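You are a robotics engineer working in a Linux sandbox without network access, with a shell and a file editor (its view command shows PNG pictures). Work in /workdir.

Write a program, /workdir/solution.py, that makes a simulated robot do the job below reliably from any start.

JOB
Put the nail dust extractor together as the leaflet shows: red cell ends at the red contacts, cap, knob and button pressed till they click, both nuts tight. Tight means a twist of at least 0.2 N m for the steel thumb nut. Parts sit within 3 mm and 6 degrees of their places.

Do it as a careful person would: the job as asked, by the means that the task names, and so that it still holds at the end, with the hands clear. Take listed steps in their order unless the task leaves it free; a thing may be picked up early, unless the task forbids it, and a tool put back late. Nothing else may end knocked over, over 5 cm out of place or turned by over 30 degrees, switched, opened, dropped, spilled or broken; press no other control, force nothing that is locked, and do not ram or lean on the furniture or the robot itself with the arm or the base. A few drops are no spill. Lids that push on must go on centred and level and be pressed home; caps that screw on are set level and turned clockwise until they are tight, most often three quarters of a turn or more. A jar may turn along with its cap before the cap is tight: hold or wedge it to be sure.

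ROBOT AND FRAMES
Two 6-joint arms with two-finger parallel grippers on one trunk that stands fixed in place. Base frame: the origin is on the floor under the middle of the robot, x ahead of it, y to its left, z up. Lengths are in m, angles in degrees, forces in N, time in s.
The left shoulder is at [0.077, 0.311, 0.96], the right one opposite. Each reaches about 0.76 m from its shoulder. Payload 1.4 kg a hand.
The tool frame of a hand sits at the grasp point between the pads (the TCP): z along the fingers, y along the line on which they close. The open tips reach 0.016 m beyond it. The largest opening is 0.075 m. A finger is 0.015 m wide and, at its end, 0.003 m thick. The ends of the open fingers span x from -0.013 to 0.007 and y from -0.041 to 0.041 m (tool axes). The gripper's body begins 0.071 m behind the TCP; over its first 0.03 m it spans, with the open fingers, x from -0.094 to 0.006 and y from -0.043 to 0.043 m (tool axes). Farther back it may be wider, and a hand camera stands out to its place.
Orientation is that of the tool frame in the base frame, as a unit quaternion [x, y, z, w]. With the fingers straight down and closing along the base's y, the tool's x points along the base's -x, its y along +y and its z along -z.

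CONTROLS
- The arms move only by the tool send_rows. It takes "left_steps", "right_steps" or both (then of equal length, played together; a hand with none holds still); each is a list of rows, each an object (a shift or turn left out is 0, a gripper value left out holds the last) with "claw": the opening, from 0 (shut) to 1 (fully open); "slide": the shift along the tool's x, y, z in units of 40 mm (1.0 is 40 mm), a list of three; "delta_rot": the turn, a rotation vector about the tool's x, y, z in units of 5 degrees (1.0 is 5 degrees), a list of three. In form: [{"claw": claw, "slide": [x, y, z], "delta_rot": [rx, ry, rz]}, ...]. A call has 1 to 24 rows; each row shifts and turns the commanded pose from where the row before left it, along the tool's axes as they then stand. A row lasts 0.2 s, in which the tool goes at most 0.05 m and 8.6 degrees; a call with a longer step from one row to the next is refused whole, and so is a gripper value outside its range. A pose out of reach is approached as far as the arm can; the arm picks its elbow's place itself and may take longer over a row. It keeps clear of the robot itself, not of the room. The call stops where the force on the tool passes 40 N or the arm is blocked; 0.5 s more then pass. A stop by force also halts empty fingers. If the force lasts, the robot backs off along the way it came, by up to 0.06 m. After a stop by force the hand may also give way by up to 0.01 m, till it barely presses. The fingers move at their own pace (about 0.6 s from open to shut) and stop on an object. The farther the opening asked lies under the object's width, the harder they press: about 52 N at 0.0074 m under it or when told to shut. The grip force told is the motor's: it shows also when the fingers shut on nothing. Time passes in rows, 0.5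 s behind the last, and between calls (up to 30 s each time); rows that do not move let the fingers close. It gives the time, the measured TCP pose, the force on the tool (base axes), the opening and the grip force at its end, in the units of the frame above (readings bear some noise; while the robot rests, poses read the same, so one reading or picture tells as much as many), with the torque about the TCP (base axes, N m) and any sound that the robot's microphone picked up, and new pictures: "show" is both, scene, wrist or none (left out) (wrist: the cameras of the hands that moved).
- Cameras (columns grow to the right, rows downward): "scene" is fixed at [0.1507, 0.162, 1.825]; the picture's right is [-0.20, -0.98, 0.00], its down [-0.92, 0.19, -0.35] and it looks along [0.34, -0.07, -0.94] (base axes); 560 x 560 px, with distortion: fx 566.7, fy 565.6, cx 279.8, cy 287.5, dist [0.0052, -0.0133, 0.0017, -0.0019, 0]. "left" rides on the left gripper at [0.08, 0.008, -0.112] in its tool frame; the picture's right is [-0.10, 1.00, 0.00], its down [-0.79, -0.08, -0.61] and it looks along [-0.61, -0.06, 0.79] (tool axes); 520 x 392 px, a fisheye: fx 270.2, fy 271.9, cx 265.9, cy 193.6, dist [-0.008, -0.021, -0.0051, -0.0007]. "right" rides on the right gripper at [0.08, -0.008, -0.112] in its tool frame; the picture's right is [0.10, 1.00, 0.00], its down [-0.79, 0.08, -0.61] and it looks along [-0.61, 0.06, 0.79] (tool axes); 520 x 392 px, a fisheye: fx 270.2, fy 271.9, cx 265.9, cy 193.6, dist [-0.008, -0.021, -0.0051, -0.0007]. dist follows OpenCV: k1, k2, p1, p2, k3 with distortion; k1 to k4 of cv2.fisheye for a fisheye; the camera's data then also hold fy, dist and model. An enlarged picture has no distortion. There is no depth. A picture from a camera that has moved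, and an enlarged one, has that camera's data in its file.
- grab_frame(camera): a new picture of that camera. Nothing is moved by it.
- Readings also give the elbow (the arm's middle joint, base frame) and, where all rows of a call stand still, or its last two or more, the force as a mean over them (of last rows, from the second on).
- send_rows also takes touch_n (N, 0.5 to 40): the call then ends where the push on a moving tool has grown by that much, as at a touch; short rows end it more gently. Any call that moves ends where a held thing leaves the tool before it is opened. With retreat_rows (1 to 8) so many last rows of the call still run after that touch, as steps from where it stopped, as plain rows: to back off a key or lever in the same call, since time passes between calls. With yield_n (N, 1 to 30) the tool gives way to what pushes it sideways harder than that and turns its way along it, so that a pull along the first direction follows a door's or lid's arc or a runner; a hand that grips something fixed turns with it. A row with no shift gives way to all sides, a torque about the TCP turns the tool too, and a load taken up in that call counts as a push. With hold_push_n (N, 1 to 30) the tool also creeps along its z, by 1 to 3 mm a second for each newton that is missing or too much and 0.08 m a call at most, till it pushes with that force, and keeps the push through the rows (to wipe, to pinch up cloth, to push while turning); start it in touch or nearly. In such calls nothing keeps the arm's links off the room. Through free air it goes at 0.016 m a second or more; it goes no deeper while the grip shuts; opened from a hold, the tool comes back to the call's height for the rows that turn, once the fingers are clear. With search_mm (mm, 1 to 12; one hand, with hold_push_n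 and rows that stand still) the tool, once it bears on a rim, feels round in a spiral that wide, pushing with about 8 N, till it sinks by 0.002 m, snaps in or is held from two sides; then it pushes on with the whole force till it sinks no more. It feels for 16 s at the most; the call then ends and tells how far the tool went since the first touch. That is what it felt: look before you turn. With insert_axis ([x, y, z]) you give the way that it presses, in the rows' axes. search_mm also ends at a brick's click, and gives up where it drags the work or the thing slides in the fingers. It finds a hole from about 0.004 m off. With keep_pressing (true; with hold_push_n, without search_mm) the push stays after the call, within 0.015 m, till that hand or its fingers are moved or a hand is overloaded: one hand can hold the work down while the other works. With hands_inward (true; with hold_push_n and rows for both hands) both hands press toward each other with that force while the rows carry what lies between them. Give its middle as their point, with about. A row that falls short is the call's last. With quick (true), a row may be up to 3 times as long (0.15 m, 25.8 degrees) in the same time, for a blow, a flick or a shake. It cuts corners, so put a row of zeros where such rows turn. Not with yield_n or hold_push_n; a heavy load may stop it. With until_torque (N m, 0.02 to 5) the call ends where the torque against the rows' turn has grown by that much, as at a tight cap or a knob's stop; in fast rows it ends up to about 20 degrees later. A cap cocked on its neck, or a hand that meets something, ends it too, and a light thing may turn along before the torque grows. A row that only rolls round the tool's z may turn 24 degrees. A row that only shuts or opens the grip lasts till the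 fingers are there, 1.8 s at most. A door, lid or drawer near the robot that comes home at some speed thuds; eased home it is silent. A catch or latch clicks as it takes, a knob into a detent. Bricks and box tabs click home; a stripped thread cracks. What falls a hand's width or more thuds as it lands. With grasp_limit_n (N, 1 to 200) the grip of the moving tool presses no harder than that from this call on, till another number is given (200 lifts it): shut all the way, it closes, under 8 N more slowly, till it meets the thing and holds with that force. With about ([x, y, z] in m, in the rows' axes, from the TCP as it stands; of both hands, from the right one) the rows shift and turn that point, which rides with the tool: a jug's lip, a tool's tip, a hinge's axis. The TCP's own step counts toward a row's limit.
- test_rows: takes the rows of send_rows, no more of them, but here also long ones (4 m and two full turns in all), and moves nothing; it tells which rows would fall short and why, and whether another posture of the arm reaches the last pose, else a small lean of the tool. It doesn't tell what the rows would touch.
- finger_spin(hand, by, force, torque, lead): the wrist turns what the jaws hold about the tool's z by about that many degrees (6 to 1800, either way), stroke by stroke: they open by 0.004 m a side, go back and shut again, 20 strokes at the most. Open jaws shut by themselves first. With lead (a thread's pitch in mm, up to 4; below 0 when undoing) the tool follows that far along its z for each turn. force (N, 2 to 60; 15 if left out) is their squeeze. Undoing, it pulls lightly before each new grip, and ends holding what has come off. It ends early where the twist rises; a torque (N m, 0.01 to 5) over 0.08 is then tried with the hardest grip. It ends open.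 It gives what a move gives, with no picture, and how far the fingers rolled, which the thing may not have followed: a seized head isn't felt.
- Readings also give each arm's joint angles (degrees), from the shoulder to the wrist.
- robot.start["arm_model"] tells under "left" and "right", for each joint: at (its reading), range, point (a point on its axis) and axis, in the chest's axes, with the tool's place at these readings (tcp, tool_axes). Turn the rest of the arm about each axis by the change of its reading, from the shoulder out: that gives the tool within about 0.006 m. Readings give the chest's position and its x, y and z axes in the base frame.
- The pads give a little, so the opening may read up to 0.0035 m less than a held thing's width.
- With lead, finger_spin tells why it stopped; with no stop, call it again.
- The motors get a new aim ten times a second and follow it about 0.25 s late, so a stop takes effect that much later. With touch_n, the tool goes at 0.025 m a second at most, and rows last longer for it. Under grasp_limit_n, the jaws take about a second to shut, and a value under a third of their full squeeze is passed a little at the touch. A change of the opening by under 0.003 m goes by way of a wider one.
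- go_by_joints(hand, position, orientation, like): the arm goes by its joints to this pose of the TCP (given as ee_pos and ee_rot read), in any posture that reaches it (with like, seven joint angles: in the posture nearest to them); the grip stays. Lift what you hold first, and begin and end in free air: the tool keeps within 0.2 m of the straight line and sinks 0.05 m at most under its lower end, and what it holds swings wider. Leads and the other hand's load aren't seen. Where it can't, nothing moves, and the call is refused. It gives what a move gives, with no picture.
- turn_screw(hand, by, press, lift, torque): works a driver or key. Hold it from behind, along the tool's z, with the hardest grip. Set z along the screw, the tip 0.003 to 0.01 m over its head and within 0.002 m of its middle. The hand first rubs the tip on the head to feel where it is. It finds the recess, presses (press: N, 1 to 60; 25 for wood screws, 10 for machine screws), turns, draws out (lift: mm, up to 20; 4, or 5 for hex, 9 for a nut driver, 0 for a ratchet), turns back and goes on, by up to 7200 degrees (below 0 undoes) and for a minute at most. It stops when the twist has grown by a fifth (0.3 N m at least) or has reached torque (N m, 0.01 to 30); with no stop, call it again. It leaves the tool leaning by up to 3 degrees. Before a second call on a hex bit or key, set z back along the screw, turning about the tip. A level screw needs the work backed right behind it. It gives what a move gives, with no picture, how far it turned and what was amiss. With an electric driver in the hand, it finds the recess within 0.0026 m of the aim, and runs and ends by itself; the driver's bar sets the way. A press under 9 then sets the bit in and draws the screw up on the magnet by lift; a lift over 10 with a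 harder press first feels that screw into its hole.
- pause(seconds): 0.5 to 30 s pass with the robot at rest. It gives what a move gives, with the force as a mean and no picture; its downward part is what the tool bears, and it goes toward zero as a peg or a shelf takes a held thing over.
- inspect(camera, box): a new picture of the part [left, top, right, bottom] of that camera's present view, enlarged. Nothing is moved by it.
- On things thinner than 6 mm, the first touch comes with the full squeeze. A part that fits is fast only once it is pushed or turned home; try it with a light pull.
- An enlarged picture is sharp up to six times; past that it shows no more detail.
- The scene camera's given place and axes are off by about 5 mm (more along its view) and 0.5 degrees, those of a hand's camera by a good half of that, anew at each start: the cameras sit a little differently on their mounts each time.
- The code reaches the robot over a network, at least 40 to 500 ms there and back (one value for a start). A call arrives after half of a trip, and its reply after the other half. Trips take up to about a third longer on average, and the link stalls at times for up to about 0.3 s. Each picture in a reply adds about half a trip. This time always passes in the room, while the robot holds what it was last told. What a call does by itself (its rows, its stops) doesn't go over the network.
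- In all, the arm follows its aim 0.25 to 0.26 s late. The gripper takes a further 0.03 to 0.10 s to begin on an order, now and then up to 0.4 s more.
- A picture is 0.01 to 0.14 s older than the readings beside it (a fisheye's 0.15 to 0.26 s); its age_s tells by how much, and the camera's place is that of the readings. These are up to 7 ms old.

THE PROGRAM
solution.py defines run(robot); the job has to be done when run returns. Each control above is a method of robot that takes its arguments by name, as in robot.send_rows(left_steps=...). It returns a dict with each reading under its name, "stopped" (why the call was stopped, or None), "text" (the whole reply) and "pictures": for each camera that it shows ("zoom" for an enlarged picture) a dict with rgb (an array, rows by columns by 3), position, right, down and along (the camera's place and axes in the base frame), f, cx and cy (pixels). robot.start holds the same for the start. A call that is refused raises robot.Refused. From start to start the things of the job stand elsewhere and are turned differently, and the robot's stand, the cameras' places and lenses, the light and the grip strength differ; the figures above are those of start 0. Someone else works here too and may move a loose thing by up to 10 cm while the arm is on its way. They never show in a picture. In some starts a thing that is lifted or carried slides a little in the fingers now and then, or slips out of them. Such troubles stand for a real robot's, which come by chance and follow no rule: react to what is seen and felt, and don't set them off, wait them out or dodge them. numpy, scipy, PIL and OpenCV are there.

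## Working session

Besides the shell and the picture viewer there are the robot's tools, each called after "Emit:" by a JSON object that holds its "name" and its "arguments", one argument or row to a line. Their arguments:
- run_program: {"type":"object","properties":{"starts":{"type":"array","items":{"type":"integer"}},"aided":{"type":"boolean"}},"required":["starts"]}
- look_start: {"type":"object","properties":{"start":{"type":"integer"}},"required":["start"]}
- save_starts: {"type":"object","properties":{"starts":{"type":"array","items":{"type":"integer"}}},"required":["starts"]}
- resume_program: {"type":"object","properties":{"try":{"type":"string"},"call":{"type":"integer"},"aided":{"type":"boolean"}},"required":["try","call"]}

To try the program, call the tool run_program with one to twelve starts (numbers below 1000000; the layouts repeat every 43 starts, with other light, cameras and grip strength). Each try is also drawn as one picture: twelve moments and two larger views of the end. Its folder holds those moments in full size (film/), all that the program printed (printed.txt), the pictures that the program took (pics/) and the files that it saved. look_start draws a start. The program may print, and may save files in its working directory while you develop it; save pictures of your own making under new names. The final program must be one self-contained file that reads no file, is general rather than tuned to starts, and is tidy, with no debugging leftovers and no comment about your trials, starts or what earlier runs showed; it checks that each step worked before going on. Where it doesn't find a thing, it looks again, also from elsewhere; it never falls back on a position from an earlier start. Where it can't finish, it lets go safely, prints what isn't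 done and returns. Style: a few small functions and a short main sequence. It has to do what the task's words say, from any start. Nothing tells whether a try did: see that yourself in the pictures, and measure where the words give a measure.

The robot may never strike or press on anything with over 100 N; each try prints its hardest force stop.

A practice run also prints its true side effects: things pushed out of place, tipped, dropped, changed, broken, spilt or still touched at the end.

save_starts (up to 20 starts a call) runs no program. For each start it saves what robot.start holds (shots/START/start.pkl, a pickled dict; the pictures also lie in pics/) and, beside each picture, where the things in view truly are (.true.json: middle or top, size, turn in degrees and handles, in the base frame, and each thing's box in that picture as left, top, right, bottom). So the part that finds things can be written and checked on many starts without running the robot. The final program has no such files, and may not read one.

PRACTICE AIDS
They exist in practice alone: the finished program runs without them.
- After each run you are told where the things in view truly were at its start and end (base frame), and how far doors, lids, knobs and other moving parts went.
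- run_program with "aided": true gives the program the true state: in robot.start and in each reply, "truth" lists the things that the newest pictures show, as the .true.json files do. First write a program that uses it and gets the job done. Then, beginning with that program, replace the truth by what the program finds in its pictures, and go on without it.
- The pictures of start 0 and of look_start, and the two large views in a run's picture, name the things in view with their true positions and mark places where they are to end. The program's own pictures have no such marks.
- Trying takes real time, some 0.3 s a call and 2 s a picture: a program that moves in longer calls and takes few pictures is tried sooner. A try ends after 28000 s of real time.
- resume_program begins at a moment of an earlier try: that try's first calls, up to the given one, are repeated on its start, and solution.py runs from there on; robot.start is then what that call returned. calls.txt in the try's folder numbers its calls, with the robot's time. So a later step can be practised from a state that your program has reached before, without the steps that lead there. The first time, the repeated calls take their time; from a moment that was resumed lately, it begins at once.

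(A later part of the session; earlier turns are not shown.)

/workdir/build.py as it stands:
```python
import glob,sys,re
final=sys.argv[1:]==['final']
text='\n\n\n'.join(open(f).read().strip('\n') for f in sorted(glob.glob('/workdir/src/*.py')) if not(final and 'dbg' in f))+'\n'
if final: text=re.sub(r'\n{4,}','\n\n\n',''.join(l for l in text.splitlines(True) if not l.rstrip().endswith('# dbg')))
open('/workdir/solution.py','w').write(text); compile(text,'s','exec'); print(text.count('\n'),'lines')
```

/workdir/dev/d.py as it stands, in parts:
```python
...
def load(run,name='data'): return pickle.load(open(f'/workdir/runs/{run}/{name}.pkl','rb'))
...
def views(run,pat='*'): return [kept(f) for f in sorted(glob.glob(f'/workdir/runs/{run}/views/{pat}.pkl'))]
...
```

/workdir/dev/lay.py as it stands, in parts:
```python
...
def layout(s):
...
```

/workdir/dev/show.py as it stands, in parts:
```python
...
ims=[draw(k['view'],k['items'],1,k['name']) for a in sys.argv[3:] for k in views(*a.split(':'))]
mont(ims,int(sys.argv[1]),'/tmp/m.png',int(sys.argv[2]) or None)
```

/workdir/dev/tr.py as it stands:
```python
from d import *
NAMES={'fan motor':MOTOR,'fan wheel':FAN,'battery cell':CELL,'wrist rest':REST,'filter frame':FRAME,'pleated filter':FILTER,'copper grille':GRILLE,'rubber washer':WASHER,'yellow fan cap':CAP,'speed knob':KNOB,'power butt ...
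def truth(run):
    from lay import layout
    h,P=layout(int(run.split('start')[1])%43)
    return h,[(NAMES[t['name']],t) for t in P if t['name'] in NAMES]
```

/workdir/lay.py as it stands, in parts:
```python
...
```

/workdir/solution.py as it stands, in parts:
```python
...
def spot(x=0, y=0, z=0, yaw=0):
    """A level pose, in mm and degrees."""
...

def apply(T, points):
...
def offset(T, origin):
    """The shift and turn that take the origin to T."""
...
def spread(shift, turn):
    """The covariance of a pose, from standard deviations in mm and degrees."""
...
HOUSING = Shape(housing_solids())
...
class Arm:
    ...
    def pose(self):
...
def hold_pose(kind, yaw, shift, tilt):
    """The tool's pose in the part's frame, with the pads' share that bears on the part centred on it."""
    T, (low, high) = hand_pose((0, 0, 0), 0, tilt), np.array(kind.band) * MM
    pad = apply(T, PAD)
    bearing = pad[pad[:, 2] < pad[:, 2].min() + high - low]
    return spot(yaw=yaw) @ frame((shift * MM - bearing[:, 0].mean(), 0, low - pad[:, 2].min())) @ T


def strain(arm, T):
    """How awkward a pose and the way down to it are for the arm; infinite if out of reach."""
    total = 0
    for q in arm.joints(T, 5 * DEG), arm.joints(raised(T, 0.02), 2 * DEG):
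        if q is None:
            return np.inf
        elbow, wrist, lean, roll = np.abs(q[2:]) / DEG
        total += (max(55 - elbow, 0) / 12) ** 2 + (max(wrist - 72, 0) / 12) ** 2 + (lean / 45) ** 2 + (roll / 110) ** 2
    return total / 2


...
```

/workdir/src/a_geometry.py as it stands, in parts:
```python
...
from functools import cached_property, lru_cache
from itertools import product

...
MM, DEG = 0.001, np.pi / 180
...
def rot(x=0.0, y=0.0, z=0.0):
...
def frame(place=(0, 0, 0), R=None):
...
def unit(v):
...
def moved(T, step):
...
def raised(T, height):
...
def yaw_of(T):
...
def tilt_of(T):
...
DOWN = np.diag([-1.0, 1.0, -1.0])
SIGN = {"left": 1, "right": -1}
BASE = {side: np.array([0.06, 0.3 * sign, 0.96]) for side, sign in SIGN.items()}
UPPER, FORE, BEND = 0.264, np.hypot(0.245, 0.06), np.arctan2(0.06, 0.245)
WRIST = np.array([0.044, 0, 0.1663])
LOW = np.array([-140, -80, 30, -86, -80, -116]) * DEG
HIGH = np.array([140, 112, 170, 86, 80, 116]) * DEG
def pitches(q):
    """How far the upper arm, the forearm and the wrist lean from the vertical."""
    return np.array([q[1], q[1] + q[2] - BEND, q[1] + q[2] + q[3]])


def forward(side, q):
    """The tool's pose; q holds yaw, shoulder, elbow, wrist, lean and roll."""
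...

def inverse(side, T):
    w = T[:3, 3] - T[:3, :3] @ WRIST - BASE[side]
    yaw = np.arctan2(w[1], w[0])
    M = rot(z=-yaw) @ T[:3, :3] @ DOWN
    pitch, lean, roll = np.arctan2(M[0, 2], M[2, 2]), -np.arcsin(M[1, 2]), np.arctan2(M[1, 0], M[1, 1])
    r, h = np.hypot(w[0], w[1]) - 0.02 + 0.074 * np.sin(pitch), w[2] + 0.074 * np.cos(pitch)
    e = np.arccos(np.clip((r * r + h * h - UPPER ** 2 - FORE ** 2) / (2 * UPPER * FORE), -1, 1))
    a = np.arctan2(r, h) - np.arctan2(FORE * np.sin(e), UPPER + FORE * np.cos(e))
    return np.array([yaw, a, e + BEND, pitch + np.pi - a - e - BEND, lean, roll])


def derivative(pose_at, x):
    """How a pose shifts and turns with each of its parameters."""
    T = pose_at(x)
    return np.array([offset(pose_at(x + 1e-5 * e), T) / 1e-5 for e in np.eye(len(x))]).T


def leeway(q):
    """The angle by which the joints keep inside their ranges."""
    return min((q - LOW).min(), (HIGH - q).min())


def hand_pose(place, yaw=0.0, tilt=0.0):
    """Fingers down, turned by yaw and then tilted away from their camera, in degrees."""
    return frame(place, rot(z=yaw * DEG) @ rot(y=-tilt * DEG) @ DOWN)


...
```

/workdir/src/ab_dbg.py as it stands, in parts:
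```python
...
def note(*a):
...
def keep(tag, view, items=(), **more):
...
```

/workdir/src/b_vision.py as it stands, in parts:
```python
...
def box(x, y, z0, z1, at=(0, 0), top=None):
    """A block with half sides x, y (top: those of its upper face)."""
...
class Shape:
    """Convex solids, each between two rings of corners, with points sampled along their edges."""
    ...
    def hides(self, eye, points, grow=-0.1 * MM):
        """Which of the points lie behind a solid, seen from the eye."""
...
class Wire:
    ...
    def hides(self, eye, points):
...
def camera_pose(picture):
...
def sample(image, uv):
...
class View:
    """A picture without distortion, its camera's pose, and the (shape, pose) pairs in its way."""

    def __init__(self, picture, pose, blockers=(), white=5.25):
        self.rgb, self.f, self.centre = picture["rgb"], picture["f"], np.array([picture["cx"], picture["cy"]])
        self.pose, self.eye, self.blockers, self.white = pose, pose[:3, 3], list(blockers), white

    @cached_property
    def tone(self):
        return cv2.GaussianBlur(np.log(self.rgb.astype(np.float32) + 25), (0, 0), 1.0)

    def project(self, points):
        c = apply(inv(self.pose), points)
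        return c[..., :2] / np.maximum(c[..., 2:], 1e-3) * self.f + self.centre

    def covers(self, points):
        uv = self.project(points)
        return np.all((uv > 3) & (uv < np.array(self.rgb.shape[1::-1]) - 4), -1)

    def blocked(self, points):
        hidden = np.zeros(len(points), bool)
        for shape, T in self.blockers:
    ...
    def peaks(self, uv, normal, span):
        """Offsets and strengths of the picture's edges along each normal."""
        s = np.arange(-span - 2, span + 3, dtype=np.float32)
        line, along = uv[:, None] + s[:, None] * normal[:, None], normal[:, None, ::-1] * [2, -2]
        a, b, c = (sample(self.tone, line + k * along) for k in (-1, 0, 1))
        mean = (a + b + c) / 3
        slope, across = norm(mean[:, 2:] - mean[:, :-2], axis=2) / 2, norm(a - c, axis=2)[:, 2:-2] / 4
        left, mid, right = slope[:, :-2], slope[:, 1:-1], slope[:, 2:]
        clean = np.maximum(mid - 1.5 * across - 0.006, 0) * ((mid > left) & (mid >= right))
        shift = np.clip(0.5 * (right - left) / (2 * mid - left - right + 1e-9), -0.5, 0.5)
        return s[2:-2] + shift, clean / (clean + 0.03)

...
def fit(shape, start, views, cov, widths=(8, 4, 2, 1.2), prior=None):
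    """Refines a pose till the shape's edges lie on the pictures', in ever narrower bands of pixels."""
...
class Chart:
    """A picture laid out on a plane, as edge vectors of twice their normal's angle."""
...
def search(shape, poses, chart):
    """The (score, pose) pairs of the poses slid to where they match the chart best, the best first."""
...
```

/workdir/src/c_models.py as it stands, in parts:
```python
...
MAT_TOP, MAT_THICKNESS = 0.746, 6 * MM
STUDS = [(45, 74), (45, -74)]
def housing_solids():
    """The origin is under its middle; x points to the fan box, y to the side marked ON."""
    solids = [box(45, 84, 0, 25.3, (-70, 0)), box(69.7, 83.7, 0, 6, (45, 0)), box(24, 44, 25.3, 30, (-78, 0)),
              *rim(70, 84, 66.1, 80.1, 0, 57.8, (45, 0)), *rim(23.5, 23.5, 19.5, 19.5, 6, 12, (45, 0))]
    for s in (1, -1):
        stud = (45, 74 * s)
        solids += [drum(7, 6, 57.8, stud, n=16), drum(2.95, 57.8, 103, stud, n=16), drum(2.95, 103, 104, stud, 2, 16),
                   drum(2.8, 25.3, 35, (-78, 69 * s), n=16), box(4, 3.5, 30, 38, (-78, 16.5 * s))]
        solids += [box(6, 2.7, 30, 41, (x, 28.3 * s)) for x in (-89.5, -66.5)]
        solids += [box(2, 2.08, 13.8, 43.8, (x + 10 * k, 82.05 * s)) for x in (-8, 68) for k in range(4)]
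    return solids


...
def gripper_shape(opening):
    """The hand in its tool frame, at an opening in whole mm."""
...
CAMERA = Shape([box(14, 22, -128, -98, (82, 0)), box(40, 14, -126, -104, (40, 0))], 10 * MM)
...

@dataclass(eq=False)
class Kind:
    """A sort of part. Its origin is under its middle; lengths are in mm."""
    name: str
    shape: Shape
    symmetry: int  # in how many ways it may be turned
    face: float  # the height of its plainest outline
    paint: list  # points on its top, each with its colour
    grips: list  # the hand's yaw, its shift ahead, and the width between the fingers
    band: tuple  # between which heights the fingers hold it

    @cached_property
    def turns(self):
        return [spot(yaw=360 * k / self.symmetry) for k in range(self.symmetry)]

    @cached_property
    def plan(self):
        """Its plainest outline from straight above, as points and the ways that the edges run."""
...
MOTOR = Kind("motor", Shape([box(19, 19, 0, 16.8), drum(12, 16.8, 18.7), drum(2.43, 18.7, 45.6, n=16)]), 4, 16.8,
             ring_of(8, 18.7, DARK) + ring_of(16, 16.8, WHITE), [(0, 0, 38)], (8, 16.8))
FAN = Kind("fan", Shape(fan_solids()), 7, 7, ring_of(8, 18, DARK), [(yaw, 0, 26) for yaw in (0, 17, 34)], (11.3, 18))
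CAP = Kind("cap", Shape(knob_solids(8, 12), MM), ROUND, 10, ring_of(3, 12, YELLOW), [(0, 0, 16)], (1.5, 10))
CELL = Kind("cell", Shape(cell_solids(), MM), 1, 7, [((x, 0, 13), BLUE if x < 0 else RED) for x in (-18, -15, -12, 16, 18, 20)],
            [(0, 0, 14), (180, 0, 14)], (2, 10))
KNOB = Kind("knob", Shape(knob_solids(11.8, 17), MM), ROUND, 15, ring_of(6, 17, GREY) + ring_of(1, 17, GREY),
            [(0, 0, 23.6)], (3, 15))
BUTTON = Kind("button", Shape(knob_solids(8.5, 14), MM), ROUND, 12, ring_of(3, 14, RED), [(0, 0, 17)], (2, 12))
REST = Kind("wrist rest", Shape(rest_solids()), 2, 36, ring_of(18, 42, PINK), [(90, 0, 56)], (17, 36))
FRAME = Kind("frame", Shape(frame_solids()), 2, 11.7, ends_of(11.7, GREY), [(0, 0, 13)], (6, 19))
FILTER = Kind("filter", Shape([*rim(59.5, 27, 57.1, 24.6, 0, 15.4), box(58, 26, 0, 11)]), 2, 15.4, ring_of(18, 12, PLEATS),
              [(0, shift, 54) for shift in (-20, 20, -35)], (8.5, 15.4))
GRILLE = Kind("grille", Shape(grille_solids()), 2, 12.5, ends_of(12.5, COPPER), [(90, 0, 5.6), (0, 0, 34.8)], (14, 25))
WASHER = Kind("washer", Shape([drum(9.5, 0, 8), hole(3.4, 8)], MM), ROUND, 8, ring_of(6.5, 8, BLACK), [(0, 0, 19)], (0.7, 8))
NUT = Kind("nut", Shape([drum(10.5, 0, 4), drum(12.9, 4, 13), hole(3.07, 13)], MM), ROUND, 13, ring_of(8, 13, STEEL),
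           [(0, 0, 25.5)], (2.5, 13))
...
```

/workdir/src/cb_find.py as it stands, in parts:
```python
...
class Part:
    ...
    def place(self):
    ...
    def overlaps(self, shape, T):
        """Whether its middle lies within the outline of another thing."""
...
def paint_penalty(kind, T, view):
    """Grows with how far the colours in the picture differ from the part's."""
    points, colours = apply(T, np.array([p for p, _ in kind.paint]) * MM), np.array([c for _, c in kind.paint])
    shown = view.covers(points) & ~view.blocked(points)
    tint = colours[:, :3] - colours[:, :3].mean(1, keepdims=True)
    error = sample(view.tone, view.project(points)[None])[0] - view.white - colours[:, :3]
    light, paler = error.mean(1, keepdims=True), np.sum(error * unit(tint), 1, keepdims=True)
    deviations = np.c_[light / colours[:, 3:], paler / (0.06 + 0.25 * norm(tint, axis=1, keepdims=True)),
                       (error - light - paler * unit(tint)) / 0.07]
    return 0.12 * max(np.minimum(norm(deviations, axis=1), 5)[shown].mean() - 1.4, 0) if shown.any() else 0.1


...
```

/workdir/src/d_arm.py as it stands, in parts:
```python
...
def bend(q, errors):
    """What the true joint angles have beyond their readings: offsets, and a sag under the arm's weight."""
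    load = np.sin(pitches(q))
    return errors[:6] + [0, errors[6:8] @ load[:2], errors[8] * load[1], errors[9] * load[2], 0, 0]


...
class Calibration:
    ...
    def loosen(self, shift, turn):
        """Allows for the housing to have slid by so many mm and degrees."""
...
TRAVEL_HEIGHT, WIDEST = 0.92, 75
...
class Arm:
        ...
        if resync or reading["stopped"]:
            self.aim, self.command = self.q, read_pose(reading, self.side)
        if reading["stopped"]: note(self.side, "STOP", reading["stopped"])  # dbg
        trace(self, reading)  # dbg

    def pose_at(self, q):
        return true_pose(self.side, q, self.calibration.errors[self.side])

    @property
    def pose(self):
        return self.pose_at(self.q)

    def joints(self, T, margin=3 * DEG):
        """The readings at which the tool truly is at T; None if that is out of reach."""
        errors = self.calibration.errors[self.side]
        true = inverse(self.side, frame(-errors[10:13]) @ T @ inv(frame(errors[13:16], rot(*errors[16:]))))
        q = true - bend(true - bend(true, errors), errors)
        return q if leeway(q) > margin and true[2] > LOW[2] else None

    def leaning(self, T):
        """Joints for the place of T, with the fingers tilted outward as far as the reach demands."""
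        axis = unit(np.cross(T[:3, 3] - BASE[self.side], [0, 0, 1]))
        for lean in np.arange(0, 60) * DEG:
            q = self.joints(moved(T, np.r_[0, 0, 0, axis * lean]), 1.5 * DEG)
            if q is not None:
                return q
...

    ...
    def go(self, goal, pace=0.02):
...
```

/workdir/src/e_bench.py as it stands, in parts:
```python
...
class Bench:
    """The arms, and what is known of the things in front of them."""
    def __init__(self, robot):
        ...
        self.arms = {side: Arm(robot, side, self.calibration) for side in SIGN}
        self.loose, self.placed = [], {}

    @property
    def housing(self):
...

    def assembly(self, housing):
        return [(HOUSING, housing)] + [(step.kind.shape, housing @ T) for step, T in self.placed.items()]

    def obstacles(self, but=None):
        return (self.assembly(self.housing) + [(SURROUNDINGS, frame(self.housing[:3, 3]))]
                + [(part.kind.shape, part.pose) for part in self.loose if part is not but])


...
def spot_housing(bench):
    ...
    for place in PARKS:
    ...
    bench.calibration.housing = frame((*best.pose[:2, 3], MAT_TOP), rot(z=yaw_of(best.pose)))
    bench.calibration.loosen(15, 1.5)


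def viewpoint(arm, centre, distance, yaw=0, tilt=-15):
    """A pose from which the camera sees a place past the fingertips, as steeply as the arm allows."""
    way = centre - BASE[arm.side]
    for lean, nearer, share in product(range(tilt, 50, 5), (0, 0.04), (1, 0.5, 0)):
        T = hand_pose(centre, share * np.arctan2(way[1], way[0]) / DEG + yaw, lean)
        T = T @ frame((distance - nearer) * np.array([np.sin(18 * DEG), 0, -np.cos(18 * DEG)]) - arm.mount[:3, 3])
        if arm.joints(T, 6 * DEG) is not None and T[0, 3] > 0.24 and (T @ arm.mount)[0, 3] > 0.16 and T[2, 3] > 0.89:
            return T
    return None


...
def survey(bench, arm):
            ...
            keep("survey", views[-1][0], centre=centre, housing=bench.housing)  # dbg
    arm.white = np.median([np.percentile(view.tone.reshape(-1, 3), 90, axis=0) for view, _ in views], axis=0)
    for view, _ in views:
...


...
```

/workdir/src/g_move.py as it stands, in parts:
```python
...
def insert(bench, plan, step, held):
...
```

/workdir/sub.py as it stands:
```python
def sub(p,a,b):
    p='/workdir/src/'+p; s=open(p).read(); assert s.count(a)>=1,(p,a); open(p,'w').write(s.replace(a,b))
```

```bash
cd /workdir && python - <<'E'
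from sub import sub
sub('b_vision.py','''    @cached_property
    def tone(self):
        return cv2.GaussianBlur(np.log(self.rgb.astype(np.float32) + 25), (0, 0), 1.0)
''','''    @cached_property
    def smooth(self):
        return cv2.GaussianBlur(self.rgb.astype(np.float32) + 25, (0, 0), 1.0)

    def tones(self, points):
        return np.log(sample(self.smooth, self.project(points)[None])[0])
''')
sub('b_vision.py','''        a, b, c = (sample(self.tone, line + k * along) for k in (-1, 0, 1))
        mean = (a + b + c) / 3
        slope, across = norm(mean[:, 2:] - mean[:, :-2], axis=2) / 2, norm(a - c, axis=2)[:, 2:-2] / 4
        left, mid, right = slope[:, :-2], slope[:, 1:-1], slope[:, 2:]
        clean = np.maximum(mid - 1.5 * across - 0.006, 0) * ((mid > left) & (mid >= right))
''','''        a, b, c = (sample(self.smooth, line + k * along) for k in (-1, 0, 1))
        mean = (a + b + c) / 3
        slope, light = (mean[:, 2:] - mean[:, :-2]) / 2, mean[:, 2:-2]
        left, mid, right, across = (norm(d / light, axis=2) for d in (slope[:, :-2], slope[:, 1:-1], slope[:, 2:], (a - c)[:, 2:-2] / 4))
        clean = np.maximum(mid - 1.5 * across - 0.006, 0) * ((mid > left) & (mid >= right))
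''')
sub('cb_find.py','sample(view.tone, view.project(points)[None])[0]','view.tones(points)')
sub('e_bench.py','np.percentile(view.tone.reshape(-1, 3), 90, axis=0)','np.log(np.percentile(view.smooth, 90, axis=(0, 1)))')
E
cp solution.py /tmp/old_solution.py; python build.py; cat > dev/p1.py <<'E'
from d import *
import importlib.util
sp=importlib.util.spec_from_file_location('old','/tmp/old_solution.py'); old=importlib.util.module_from_spec(sp); sys.modules['old']=old; sp.loader.exec_module(old)
SEAT=dict(motor=spot(45,0,6),fan=spot(45,0,26),cap=spot(45,0,44),cell=spot(-89.5,0,31),knob=spot(-78,-69,26.5),frame=spot(45,0,58))
for run in ('012_start16','012_start10'):
    V=views(run)
    for i,k in enumerate(V):
        if 'placed' in k['name'] or 'held' in k['name']:
            nm=k['name'].split('_')[-1]; sh,T=k['items'][0]; out=[]
            for S in (old,sys.modules['solution']):
                mk=lambda v:S.View(dict(rgb=v.rgb,f=v.f,cx=v.centre[0],cy=v.centre[1]),v.pose,v.blockers)
                v=mk(k['view'])
                if 'placed' in k['name']:
                    h=V[i-1]; H=S.fit(HOUSING,h['items'][0][1],[mk(h['view'])],spread(5,2),(3,2,1.2,1.2)); v.blockers=v.blockers+[(HOUSING,H.pose)]
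                    P=S.fit(sh,T,[v],spread(5,2),(5,3,1.6,1.5)); out.append('%.2f %.2f %s'%(H.support,P.support,(apply(inv(H.pose@SEAT[nm]),P.pose[:3,3])*1e3)))
                else:
                    P=S.fit(sh,T,[v],spread(5,2),(5,3,1.6,1.5)); out.append('%.2f %s'%(P.support,offset(P.pose,k['prior'])[:3]*1e3))
            print(k['name'][-17:],'|',' | '.join(out),'eye',(v.eye-T[:3,3])*100//1)
E
python dev/p1.py
```

```text
1245 lines
16 024_held_motor | 0.63 [-0.05  0.29  0.01] | 0.63 [-0.07  0.29  0.06] eye [-12.   0.  11.]
 028_placed_motor | 0.58 0.68 [-0.01 -0.3   2.05] | 0.57 0.68 [ 0.05 -0.32  2.03] eye [-12.   1.  11.]
rt16 032_held_fan | 0.61 [-0.31  0.07 -0.04] | 0.61 [-0.4   0.15  0.03] eye [-7.  8. 11.]
16 036_placed_fan | 0.60 0.32 [-0.39 -1.07 -0.06] | 0.59 0.32 [-0.14 -1.23 -0.22] eye [-7.  9. 13.]
t16 045_held_knob | 0.61 [-0.08  0.18  0.37] | 0.62 [-0.09  0.2   0.38] eye [-5.  9. 11.]
6 048_placed_knob | 0.62 0.64 [-0.58  1.21  1.38] | 0.62 0.64 [-0.82  1.28  1.91] eye [-5.  9. 16.]
10 024_held_motor | 0.64 [-0.07  0.29  0.39] | 0.64 [-0.04  0.28  0.39] eye [-10.   0.  12.]
 028_placed_motor | 0.62 0.69 [1.65 0.04 1.59] | 0.61 0.68 [1.65 0.01 1.58] eye [-10.   0.  11.]
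rt10 032_held_cap | 0.65 [0.05 0.21 0.13] | 0.66 [-0.09  0.3   0.37] eye [-8.  5. 12.]
10 036_placed_cap | 0.68 0.73 [-0.7   0.28  1.36] | 0.68 0.72 [-0.94  0.4   1.93] eye [-8.  5. 17.]
t10 040_held_cell | 0.71 [ 0.21 -0.55  0.38] | 0.71 [ 0.08 -0.82  0.79] eye [ 0. -9. 12.]
0 044_placed_cell | 0.60 0.71 [-0.07 -0.57  1.2 ] | 0.57 0.73 [-0.48 -2.84  3.96] eye [  0. -10.  14.]
t10 048_held_knob | 0.62 [ 0.28 -0.25 -0.43] | 0.62 [ 0.29 -0.25 -0.42] eye [-5.  8. 12.]
0 052_placed_knob | 0.69 0.11 [ 1.08  1.4  -9.42] | 0.68 0.10 [ 1.25  1.23 -9.21] eye [-5.  8. 17.]
10 057_held_frame | 0.51 [-1.13  0.1   0.04] | 0.51 [-1.15  0.12  0.06] eye [-10.   0.  12.]
```

```bash
cd /workdir && python - <<'E'
from sub import sub
sub('a_geometry.py','''def hand_pose(''','''def body_gap(T):
    """How near the hand comes to the robot's deck and to the feet of its arms."""
    balls = np.array([[87, 0, -120, 22], [-79, 0, -86, 44], [-43, 0, -199, 47], [0, 44, -80, 4], [0, -44, -80, 4],
                      [0, 41, -5, 9], [0, -41, -5, 9]]) * MM
    x, y, z = apply(T, balls[:, :3]).T
    deck = norm(np.maximum([x - 0.162, np.abs(y) - 0.438, z - 0.856, 0.777 - z], 0), axis=0)
    foot = norm(np.maximum([np.hypot(x - 0.06, np.abs(y) - 0.3) - 0.055, z - 1.008], 0), axis=0)
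    return (np.minimum(deck, foot) - balls[:, 3]).min()


def hand_pose(''')
s=open('src/c_models.py').read()
a=s.index('\n\nSURROUNDINGS'); b=s.index('\n\n@dataclass(eq=False)\nclass Kind')
s=s[:a]+'''MAT_HALF = np.array([148.5, 385]) * MM
MAT = Shape([box(*MAT_HALF / MM, -6, 0)], 6 * MM)
LEAFLET = np.array([[[x, 330, z], [420, 330, z], [420, -330, z], [x, -330, z]] for x, z in ((185, 0), (365, 280))]) * MM
SURROUNDINGS = Shape([LEAFLET, box(400, 20, 0, 400, (0, -660))], 40 * MM)  # from the middle of the mat
MAT.tag = 'mat'  # dbg
'''+s[b:]
a=s.index('@dataclass(eq=False)\nclass Step')
s=s[:a]+'''@dataclass(eq=False)
class Step:
    """A part's place in the housing."""
    kind: Kind
    seat: np.ndarray
    entry: float  # how many mm above its seat it meets what guides it
    clicks: bool = False
    drop: float = 0  # how many mm above its seat the fingers have to leave it


STEPS = [Step(MOTOR, spot(45, 0, 6), 6.5), Step(FAN, spot(45, 0, 26), 26), Step(CAP, spot(45, 0, 44), 8, True),
         Step(CELL, spot(-89.5, 0, 31, 90), 8), Step(CELL, spot(-66.5, 0, 31, -90), 8),
         Step(KNOB, spot(-78, -69, 26.5), 9, True), Step(BUTTON, spot(-78, 69, 26.5), 9, True),
         Step(REST, spot(-78, 0, 26), 4.5), Step(FRAME, spot(45, 0, 58), 46),
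         *(Step(FILTER, spot(45, y, 61), 8.7, drop=9.5) for y in (35, -35)), Step(GRILLE, spot(45, 0, 70), 34),
         *(Step(WASHER, spot(*stud, 82.5), 21.5) for stud in STUDS), *(Step(NUT, spot(*stud, 90.5), 13.5) for stud in STUDS)]
'''
s=s.replace('''        solids += [box(6, 2.7, 30, 41, (x, 28.3 * s)) for x in (-89.5, -66.5)]
''','''        solids += [box(6, 2.7, 30, 41, (x, 28.3 * s)) for x in (-89.5, -66.5)]
        solids += [box(1.5, 3.5, 30, 38, (x, 16.5 * s)) for x in (-98.5, -57.5)]
''')
open('src/c_models.py','w').write(s)
E
cat > src/f_plan.py <<'E'
# ---------------------------------------------------------------- planning a grasp

PAD = np.array([[x, 0, z] for z in range(17) for x in range(-7 - (16 - z) // 2, 7)]) * MM


@lru_cache(None)
def hold_pose(kind, grip, tilt):
    """The tool's pose in the part's frame, with the pads' share that bears on the part centred on it."""
    (yaw, shift, _), (low, high) = grip, np.array(kind.band) * MM
    T = hand_pose((0, 0, 0), 0, tilt)
    pad = apply(T, PAD)
    bearing = pad[pad[:, 2] < pad[:, 2].min() + high - low]
    return spot(yaw=yaw) @ frame((shift * MM - bearing[:, 0].mean(), 0, low - pad[:, 2].min())) @ T


def strain(arm, T):
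    """How awkward a pose and the way down to it are for the arm; infinite if out of reach."""
    total = 0
    for height, margin in (0, 5 * DEG), (0.02, 2 * DEG):
        q = arm.joints(raised(T, height), margin)
        if q is None:
            return np.inf
        elbow, wrist, lean, roll = np.abs(q[2:]) / DEG
        total += (max(55 - elbow, 0) / 12) ** 2 + (max(wrist - 72, 0) / 12) ** 2 + (lean / 45) ** 2 + (roll / 110) ** 2
    gap = min(body_gap(raised(forward(arm.side, q), height)) for height in (-0.02, 0.04)) if T[0, 3] < 0.36 else 1
    return total / 2 + max(1 - gap / 0.04, 0) * 3 if gap > 0.012 else np.inf


def clearance(T, opening, obstacles):
    """How near the hand at T comes to any of the obstacles, in mm."""
    hand, gaps = gripper_shape(round(opening)), [1.0]
    for shape, pose in obstacles:
        if norm(pose[:2, 3] - T[:2, 3]) < shape.radius + 0.2:
            gaps += [shape.gap(apply(inv(pose) @ T, hand.points)), hand.gap(apply(inv(T) @ pose, shape.points)),
                     shape.gap(apply(inv(pose) @ T, CAMERA.points)) - 5 * MM]
    return min(gaps) / MM


class Holds:
    """The ways in which the hands can hold a part that is at some pose."""

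    def __init__(self, bench, part, pose, seated=False):
        self.bench, self.kind, self.pose, self.obstacles = bench, part.kind, pose, bench.obstacles(part)
        self.room = ((16, 3), (10, 2), (5, 0.5)) if seated else ((24, 5), (16, 4), (10, 3), (7, 2))
        self.ways, self.known = {}, {}
        for way in product(bench.arms.values(), self.kind.grips, range(-30, 50, 5)):
            poses = [pose @ turn @ hold_pose(self.kind, *way[1:]) for turn in self.kind.turns]
            costs = [(strain(way[0], T), T) for T in poses]
            self.ways[way] = sorted((pair for pair in costs if pair[0] < np.inf), key=lambda pair: pair[0])

    def floor(self, way):
        return self.ways[way][0][0] if self.ways[way] else np.inf

    def options(self, way):
        """For a way to hold it: the costs, tool poses and openings with which the hand fits in."""
        arm, (_, _, width), _ = way
        for cost, T in self.ways[way]:
            if self.bench.height(apply(T, CAMERA.points)) < 6 * MM:
                continue
            hidden = HOUSING.hides(*(apply(inv(self.bench.housing), p) for p in ((T @ arm.mount)[:3, 3], self.pose[None, :3, 3])), -8 * MM)
            for rank, (extra, gap) in enumerate(self.room):
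                opening = min(width + extra, WIDEST)
                if (self.bench.height(apply(T, gripper_shape(round(opening)).points)) > -0.5 * MM
                        and clearance(T, opening, self.obstacles) > gap):
                    yield cost + 0.3 * rank ** 2 + 3 * hidden[0], T, opening
                    break

    def best(self, way):
        if way not in self.known:
            self.known[way] = min(islice(self.options(way), 3), key=lambda option: option[0], default=(np.inf, None, None))
        return self.known[way]


@dataclass
class Plan:
    cost: float
    arm: Arm = None
    part: Part = None
    width: float = 0
    hold: np.ndarray = None  # the tool's pose on the part
    pick: np.ndarray = None  # the tool's pose in the room, and its opening there
    opening: float = 0
    put: np.ndarray = None
    release: float = 0


def plan_move(part, source, goal):
    """The handiest way to hold a part both where it is and where it is to go."""
    def fixed(way):
        return ((way[2] - 5) / 22) ** 2 + 0.3 * part.kind.grips.index(way[1])

    plan = Plan(np.inf)
    for way in sorted(source.ways, key=lambda w: fixed(w) + source.floor(w) + goal.floor(w)):
        if fixed(way) + source.floor(way) + goal.floor(way) >= plan.cost:
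            break
        if goal.best(way)[0] < np.inf:
            (a, *pick), (b, *put) = source.best(way), goal.best(way)
            if fixed(way) + a + b < plan.cost:
                plan = Plan(fixed(way) + a + b, way[0], part, way[1][2], hold_pose(part.kind, *way[1:]), *pick, *put)
    return plan


def free_spots(bench, part):
    """Level poses on the table with room for a part, from the middle of the arms' reach outward."""
    kind, obstacles = part.kind, bench.obstacles(part)
    outline = np.c_[kind.shape.hull[:, 0], np.full(len(kind.shape.hull), 2)] * MM
    places = sorted(product(range(240, 580, 25), range(-400, 401, 25)), key=lambda p: np.hypot(p[0] - 380, abs(p[1]) * 0.5 - 60))
    for (x, y), yaw in product(places, range(0, 360 // kind.symmetry, 45)):
        T = spot(x, y, MAT_TOP / MM, yaw)
        around = apply(T, outline + 12 * MM * unit(outline * [1, 1, 0]))
        levels = bench.level(around)
        T[2, 3] = levels[0]
        if np.ptp(levels) < MM and around[:, 0].min() > bench.mat[0, 3] - 0.2 and all(
                not Part(kind, T).overlaps(shape, pose) and not Part(kind, pose).overlaps(kind.shape, T)
                and shape.gap(apply(inv(pose) @ T, kind.shape.points[::5])) > 14 * MM
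                for shape, pose in obstacles if norm(pose[:2, 3] - T[:2, 3]) < shape.radius + kind.shape.radius + 0.02):
            yield T


def plan_rest(bench, part, source, goal):
    """A move to a place on the table from which the part can be taken to its goal."""
    best, tried = Plan(np.inf), []
    for T in free_spots(bench, part):
        if any(norm(offset(T, other) / np.repeat([0.045, 0.5], 3)) < 1 for other in tried):
            continue
        tried.append(T)
        middle = Holds(bench, part, T)
        plan = plan_move(part, source, middle)
        if plan.cost < best.cost:
            plan.cost += 1.5 * plan_move(part, middle, goal).cost
            best = min(best, plan, key=lambda p: p.cost)
        if best.cost < len(tried) / 2 + 3 or len(tried) > 150:
            break
    return best
E
python - <<'E'
import sys; sys.path.insert(0,'/workdir')
from sub import sub
sub('a_geometry.py','from itertools import product','from itertools import islice, product')
sub('e_bench.py','''        self.loose, self.placed = [], {}
''','''        self.loose, self.placed, self.mat = [], {}, np.eye(4)
''')
sub('e_bench.py','''    def assembly(self, housing):''','''    def level(self, points):
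        """The height of the mat or of the table under each point."""
        return MAT_TOP - MAT_THICKNESS * np.any(np.abs(apply(inv(self.mat), points)[:, :2]) > MAT_HALF, axis=1)

    def height(self, points):
        return (points[:, 2] - self.level(points)).min()

    def assembly(self, housing):''')
sub('e_bench.py','(SURROUNDINGS, frame(self.housing[:3, 3]))','(SURROUNDINGS, self.mat)')
sub('e_bench.py','''    bench.calibration.loosen(15, 1.5)
''','''    bench.calibration.loosen(15, 1.5)
    return view, best.pose


def spot_mat(view, housing):
    """The mat's pose beside a housing that was seen in the same picture."""
    middle = frame(housing[:3, 3])
    _, T = search(MAT, [middle @ spot(yaw=yaw) for yaw in range(-3, 4)], Chart(view, middle, 0.56, 4 * MM))[0]
    seen = fit(MAT, T, [view], spread([10, 10, 0.5], [0.3, 0.3, 1]), (3, 2, 1.2))
    note("mat", seen.support, seen.pose[:3, 3] * 1e3, yaw_of(seen.pose) / DEG); keep("mat", view, [(MAT, seen.pose)])  # dbg
    return inv(housing) @ seen.pose
''')
E
cd /workdir; ls dev; cat dev/m*at*.py 2>/dev/null | head -30; python - <<'E'
import pickle
d=pickle.load(open('/workdir/shots/3/start.pkl','rb')); print(d.keys(), d['pictures']['scene'].keys())
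E
```

```text
__pycache__
body.py
d.py
dbg.py
f1.py
f2.py
f3.py
f4.py
g.py
k.py
kin0.py
lay.py
lg.sh
m1.py
m2.py
m3.py
m4.py
m5.py
m5b.py
m6.py
m6b.py
m6c.py
m7.py
mont.py
p1.py
show.py
t1.py
t2.py
tr.py
v.py
x1.py
z_main_keep.py
dict_keys(['stopped', 'text', 'time_s', 'left_ee_pos', 'left_ee_rot', 'left_contact_force', 'left_moment', 'left_grip_width', 'left_grasp_force', 'left_joint angles', 'left_elbow', 'right_ee_pos', 'right_ee_rot', 'right_contact_force', 'right_moment', 'right_grip_width', 'right_grasp_force', 'right_joint angles', 'right_elbow', 'chest position', 'chest axes', 'pictures', 'arm_model']) dict_keys(['position', 'right', 'down', 'along', 'f', 'cx', 'cy', 'fy', 'dist', 'model', 'age_s', 'rgb'])
```

```bash
cd /workdir && python build.py && cat > dev/q1.py <<'E'
from tr import *
from lay import layout
from types import SimpleNamespace as NS
def fake(s,seed=0):
    st=pickle.load(open(f'/workdir/shots/{s}/start.pkl','rb')); b=Bench(NS(start=st)); h,P=layout(s)
    b.calibration.housing=spot(h['centre'][0]*1e3,h['centre'][1]*1e3,746,h['yaw']+90)
    pic=st['pictures']['scene']; v=View(pic,camera_pose(pic)); b.mat=b.housing@spot_mat(v,b.housing)
    rng=np.random.default_rng(s*100+seed)
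    for side in SIGN: b.calibration.errors[side][:6]=rng.normal(0,1.8*DEG,6)
    for t in P:
        if t['name'] in NAMES:
            k=NAMES[t['name']]; c=np.array(t['centre'])*1e3
            T=spot(c[0],c[1],c[2]-t['size'][2]*500,t['yaw']+(0 if k is CELL else 90))
            lv=b.level(apply(T,k.shape.points*[.9,.9,0])); T[2,3]=lv.max()
            b.loose.append(Part(k,T))
    return b
if __name__=='__main__':
  for s in map(int,sys.argv[1:]):
    b=fake(s); out=[]; t0=time.time()
    for step in STEPS:
        parts=[p for p in b.loose if p.kind is step.kind]
        if not parts:
            parts=[Part(step.kind,spot(350,0,746))]; b.loose+=parts
        G=Holds(b,parts[0],raised(b.housing@step.seat,step.drop*MM),True)
        best=None
        for p in parts:
            S=Holds(b,p,p.pose); pl=plan_move(p,S,G)
            if best is None or pl.cost<best[0].cost: best=(pl,S,p)
        pl,S,p=best; tag='%s:%.0f'%(step.kind.name[:3],min(pl.cost,99))
        if pl.cost<99: tag+='%s%d'%(pl.arm.side[0],round(180-tilt_of(pl.hold)/DEG))
        if pl.cost>8:
            r=plan_rest(b,p,S,G); tag+='/S%.0f'%min(r.cost,99)
            if r.cost>20: tag+='(src %.0f goal %.0f d%.2f)'%(min(99,min(S.best(w)[0] for w in S.ways)),min(99,min(G.best(w)[0] for w in G.ways)),min(norm((p.place-B)[:2]) for B in BASE.values()))
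        if pl.cost>4: out.append(tag)
        b.loose.remove(p); b.placed[step]=step.seat
    print(s,'%.0fs'%(time.time()-t0),' '.join(out),flush=True)
E
cd dev; (timeout 560 python q1.py 0 1 2 3 4 5 6 7 8 9 > /tmp/a.txt 2>&1 &) ; timeout 560 python q1.py 10 11 12 13 14 15 16 17 18 19 > /tmp/b.txt 2>&1; sleep 5; cat /tmp/a.txt /tmp/b.txt | tail -30
```

```text
1331 lines
0 15s fil:5r45 fil:99/S99(src 99 goal 1 d0.60) gri:8r45/S99(src 0 goal 0 d0.58)
1 216s nut:99/S99(src 99 goal 0 d0.42)
2 296s cel:99/S99(src 99 goal 1 d0.21) nut:99/S99(src 99 goal 0 d0.42)
10 309s wri:99/S99(src 99 goal 0 d0.17) nut:99/S99(src 99 goal 0 d0.42)
```

```bash
cd /workdir && python - <<'E'
from sub import sub
sub('a_geometry.py','''    return np.array([q[1], q[1] + q[2] - BEND, q[1] + q[2] + q[3]])''','''    return np.cumsum(q[..., 1:4], axis=-1) - [0, BEND, 0]''')
s=open('src/a_geometry.py').read()
a=s.index('def inverse('); b=s.index('def derivative(')
s=s[:a]+'''def inverse(side, T):
    """The joint angles for a pose, or for each of a row of poses."""
    x, y, z = (T[..., :3, 3] - T[..., :3, :3] @ WRIST - BASE[side]).T
    yaw, (ahead, left, up) = np.arctan2(y, x), np.moveaxis((T[..., :3, :3] @ DOWN).T, 1, 0)
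    out, across = np.cos(yaw) * ahead + np.sin(yaw) * left, np.cos(yaw) * left - np.sin(yaw) * ahead
    pitch, lean, roll = np.arctan2(out[2], up[2]), -np.arcsin(across[2]), np.arctan2(across[0], across[1])
    r, h = np.hypot(x, y) - 0.02 + 0.074 * np.sin(pitch), z + 0.074 * np.cos(pitch)
    e = np.arccos(np.clip((r * r + h * h - UPPER ** 2 - FORE ** 2) / (2 * UPPER * FORE), -1, 1))
    a = np.arctan2(r, h) - np.arctan2(FORE * np.sin(e), UPPER + FORE * np.cos(e))
    return np.array([yaw, a, e + BEND, pitch + np.pi - a - e - BEND, lean, roll]).T


'''+s[b:]
s=s.replace("return min((q - LOW).min(), (HIGH - q).min())","return np.minimum(q - LOW, HIGH - q).min(-1)")
open('src/a_geometry.py','w').write(s)
sub('d_arm.py','''    load = np.sin(pitches(q))
    return errors[:6] + [0, errors[6:8] @ load[:2], errors[8] * load[1], errors[9] * load[2], 0, 0]''','''    sag = np.zeros((3, 6))
    sag[[0, 1, 1, 2], [1, 1, 2, 3]] = errors[6:10]
    return errors[:6] + np.sin(pitches(q)) @ sag''')
sub('d_arm.py','''    def joints(self, T, margin=3 * DEG):
        """The readings at which the tool truly is at T; None if that is out of reach."""
        errors = self.calibration.errors[self.side]
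        true = inverse(self.side, frame(-errors[10:13]) @ T @ inv(frame(errors[13:16], rot(*errors[16:]))))
        q = true - bend(true - bend(true, errors), errors)
        return q if leeway(q) > margin and true[2] > LOW[2] else None
''','''    def joints(self, T):
        """The readings at which the tool truly is at T, and the angle that is then left to spare."""
        errors = self.calibration.errors[self.side]
        true = inverse(self.side, frame(-errors[10:13]) @ T @ inv(frame(errors[13:16], rot(*errors[16:]))))
        q = true - bend(true - bend(true, errors), errors)
        return q, np.minimum(leeway(q), true[..., 2] - LOW[2] + 5 * DEG)
''')
sub('d_arm.py','''            q = self.joints(moved(T, np.r_[0, 0, 0, axis * lean]), 1.5 * DEG)
            if q is not None:''','''            q, spare = self.joints(moved(T, np.r_[0, 0, 0, axis * lean]))
            if spare > 1.5 * DEG:''')
sub('e_bench.py','arm.joints(T, 6 * DEG) is not None and','arm.joints(T)[1] > 6 * DEG and')
s=open('src/f_plan.py').read()
a=s.index('def strain('); b=s.index('def clearance(')
s=s[:a]+'''def strain(arm, poses):
    """How awkward each pose and the way down to it are for the arm; infinite if out of reach."""
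    total = 0
    for height, margin in (0, 4 * DEG), (0.02, 2 * DEG):
        q, spare = arm.joints(raised(poses, height))
        elbow, wrist, lean, roll = np.abs(q.T[2:]) / DEG
        awkward = np.maximum([55 - elbow, wrist - 72], 0) / 12
        total += np.where(spare > margin, np.sum(awkward ** 2, 0) + (lean / 45) ** 2 + (roll / 110) ** 2, np.inf) / 2
    return total


'''+s[b:]
s=s.replace('''            poses = [pose @ turn @ hold_pose(self.kind, *way[1:]) for turn in self.kind.turns]
            costs = [(strain(way[0], T), T) for T in poses]
            self.ways[way] = sorted((pair for pair in costs if pair[0] < np.inf), key=lambda pair: pair[0])
''','''            poses = pose @ self.kind.turns @ hold_pose(self.kind, *way[1:])
            costs = strain(way[0], poses)
            self.ways[way] = [(costs[i], poses[i]) for i in np.argsort(costs) if costs[i] < np.inf]
''')
s=s.replace('''            if self.bench.height(apply(T, CAMERA.points)) < 6 * MM:
                continue
''','''            body = min(body_gap(forward(arm.side, arm.joints(raised(T, height))[0])) for height in (0, 0.03, 0.06))
            if body < 10 * MM or self.bench.height(apply(T, CAMERA.points)) < 6 * MM:
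                continue
            cost += 3 * max(1 - body / 0.04, 0)
''')
s=s.replace('''    for T in free_spots(bench, part):
        if any(''','''    for T in free_spots(bench, part) if source.any and goal.any else []:
        if any(''')
s=s.replace('''    def floor(self, way):''','''    @property
    def any(self):
        return any(self.best(way)[0] < np.inf for way in self.ways)

    def floor(self, way):''')
open('src/f_plan.py','w').write(s)
sub('c_models.py','return [spot(yaw=360 * k / self.symmetry) for k in range(self.symmetry)]','return np.array([spot(yaw=360 * k / self.symmetry) for k in range(self.symmetry)])')
E
sed -i 's/spot(350,0,746)/spot(400,250,746)/' dev/q1.py; python build.py; cd dev; python - <<'E'
from d import *
q=np.array([.3,.5,1.2,.6,.2,-.7]); T=forward('left',q); print(inverse('left',T)-q, inverse('left',np.array([T,T]))-q)
E
(timeout 560 python q1.py 0 1 2 3 4 5 6 7 8 9 > /tmp/a.txt 2>&1 &) ; timeout 560 python q1.py 10 11 12 13 14 15 16 17 18 19 > /tmp/b.txt 2>&1; sleep 15; cat /tmp/a.txt /tmp/b.txt | tail -30
```

```text
1337 lines
[-0. -0.  0. -0.  0.  0.] [[-0. -0.  0. -0.  0.  0.]
 [-0. -0.  0. -0.  0.  0.]]
0 12s fil:5r45 fil:99/S99(src 99 goal 1 d0.60) gri:8r45/S99(src 0 goal 0 d0.58)
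1 12s 
2 38s cel:99/S99(src 99 goal 1 d0.21)
3 27s mot:99/S4 cel:99/S99(src 99 goal 1 d0.46) fra:4l45 fil:99/S99(src 99 goal 0 d0.60)
4 47s cel:99/S2 cel:99/S99(src 99 goal 1 d0.17) was:6l35
5 25s gri:99/S99(src 0 goal 0 d0.54) was:99/S99(src 99 goal 1 d0.64)
6 16s 
7 38s mot:99/S99(src 0 goal 99 d0.37) fra:99/S99(src 99 goal 0 d0.48) gri:99/S99(src 99 goal 0 d0.50)
8 23s fil:99/S99(src 99 goal 0 d0.55)
9 31s 
10 35s wri:99/S99(src 99 goal 0 d0.17)
11 43s 
12 16s cel:99/S4 cel:5l35 fil:99/S99(src 99 goal 0 d0.67) fil:99/S99(src 0 goal 0 d0.58) gri:99/S99(src 0 goal 0 d0.61)
13 55s 
14 18s 
15 12s 
16 147s cel:99/S8 was:99/S8
17 5s cel:99/S99(src 0 goal 99 d0.41) cel:99/S99(src 0 goal 99 d0.32) wri:99/S99(src 0 goal 99 d0.50) fil:7r45
18 18s cel:99/S5 fil:4l35
19 11s 
```

```bash
cd /workdir/dev && cat > q2.py <<'E'
from q1 import *
ims=[]
for s in map(int,sys.argv[1:]):
    b=fake(s); im=np.full((420,740,3),255,np.uint8); px=lambda p:np.c_[370-p[:,1]*600,480-p[:,0]*600].astype(np.int32)
    def poly(sh,T,c): cv2.polylines(im,[px(apply(T,np.c_[sh.hull[:,0]*MM,np.zeros(len(sh.hull))]))],True,c,1,cv2.LINE_AA)
    poly(MAT,b.mat,(0,160,0)); poly(HOUSING,b.housing,(0,0,0))
    cv2.circle(im,tuple(px(apply(b.housing,np.array([[.045,0,0]])))[0]),8,(0,0,0),1)
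    for B in BASE.values():
        for r in (.055,.5,.6,.65): cv2.circle(im,tuple(px(B[None])[0]),int(r*600),(200,200,200),1,cv2.LINE_AA)
    cv2.rectangle(im,tuple(px(np.array([[.162,.438]]))[0]),tuple(px(np.array([[0,-.438]]))[0]),(90,90,90),1)
    for p in b.loose:
        poly(p.kind.shape,p.pose,(0,0,255)); cv2.putText(im,p.kind.name[:3],tuple(px(p.place[None])[0]+[-10,4]),0,.4,(255,0,0),1)
    cv2.putText(im,str(s),(5,20),0,.8,(0,0,0),2); ims.append(im)
cv2.imwrite('/tmp/m.png',np.vstack([np.hstack(ims[i:i+2]) for i in range(0,len(ims),2)]))
E
python q2.py 0 3 5 7 8 12 4 10
```

```text
(no output)
```

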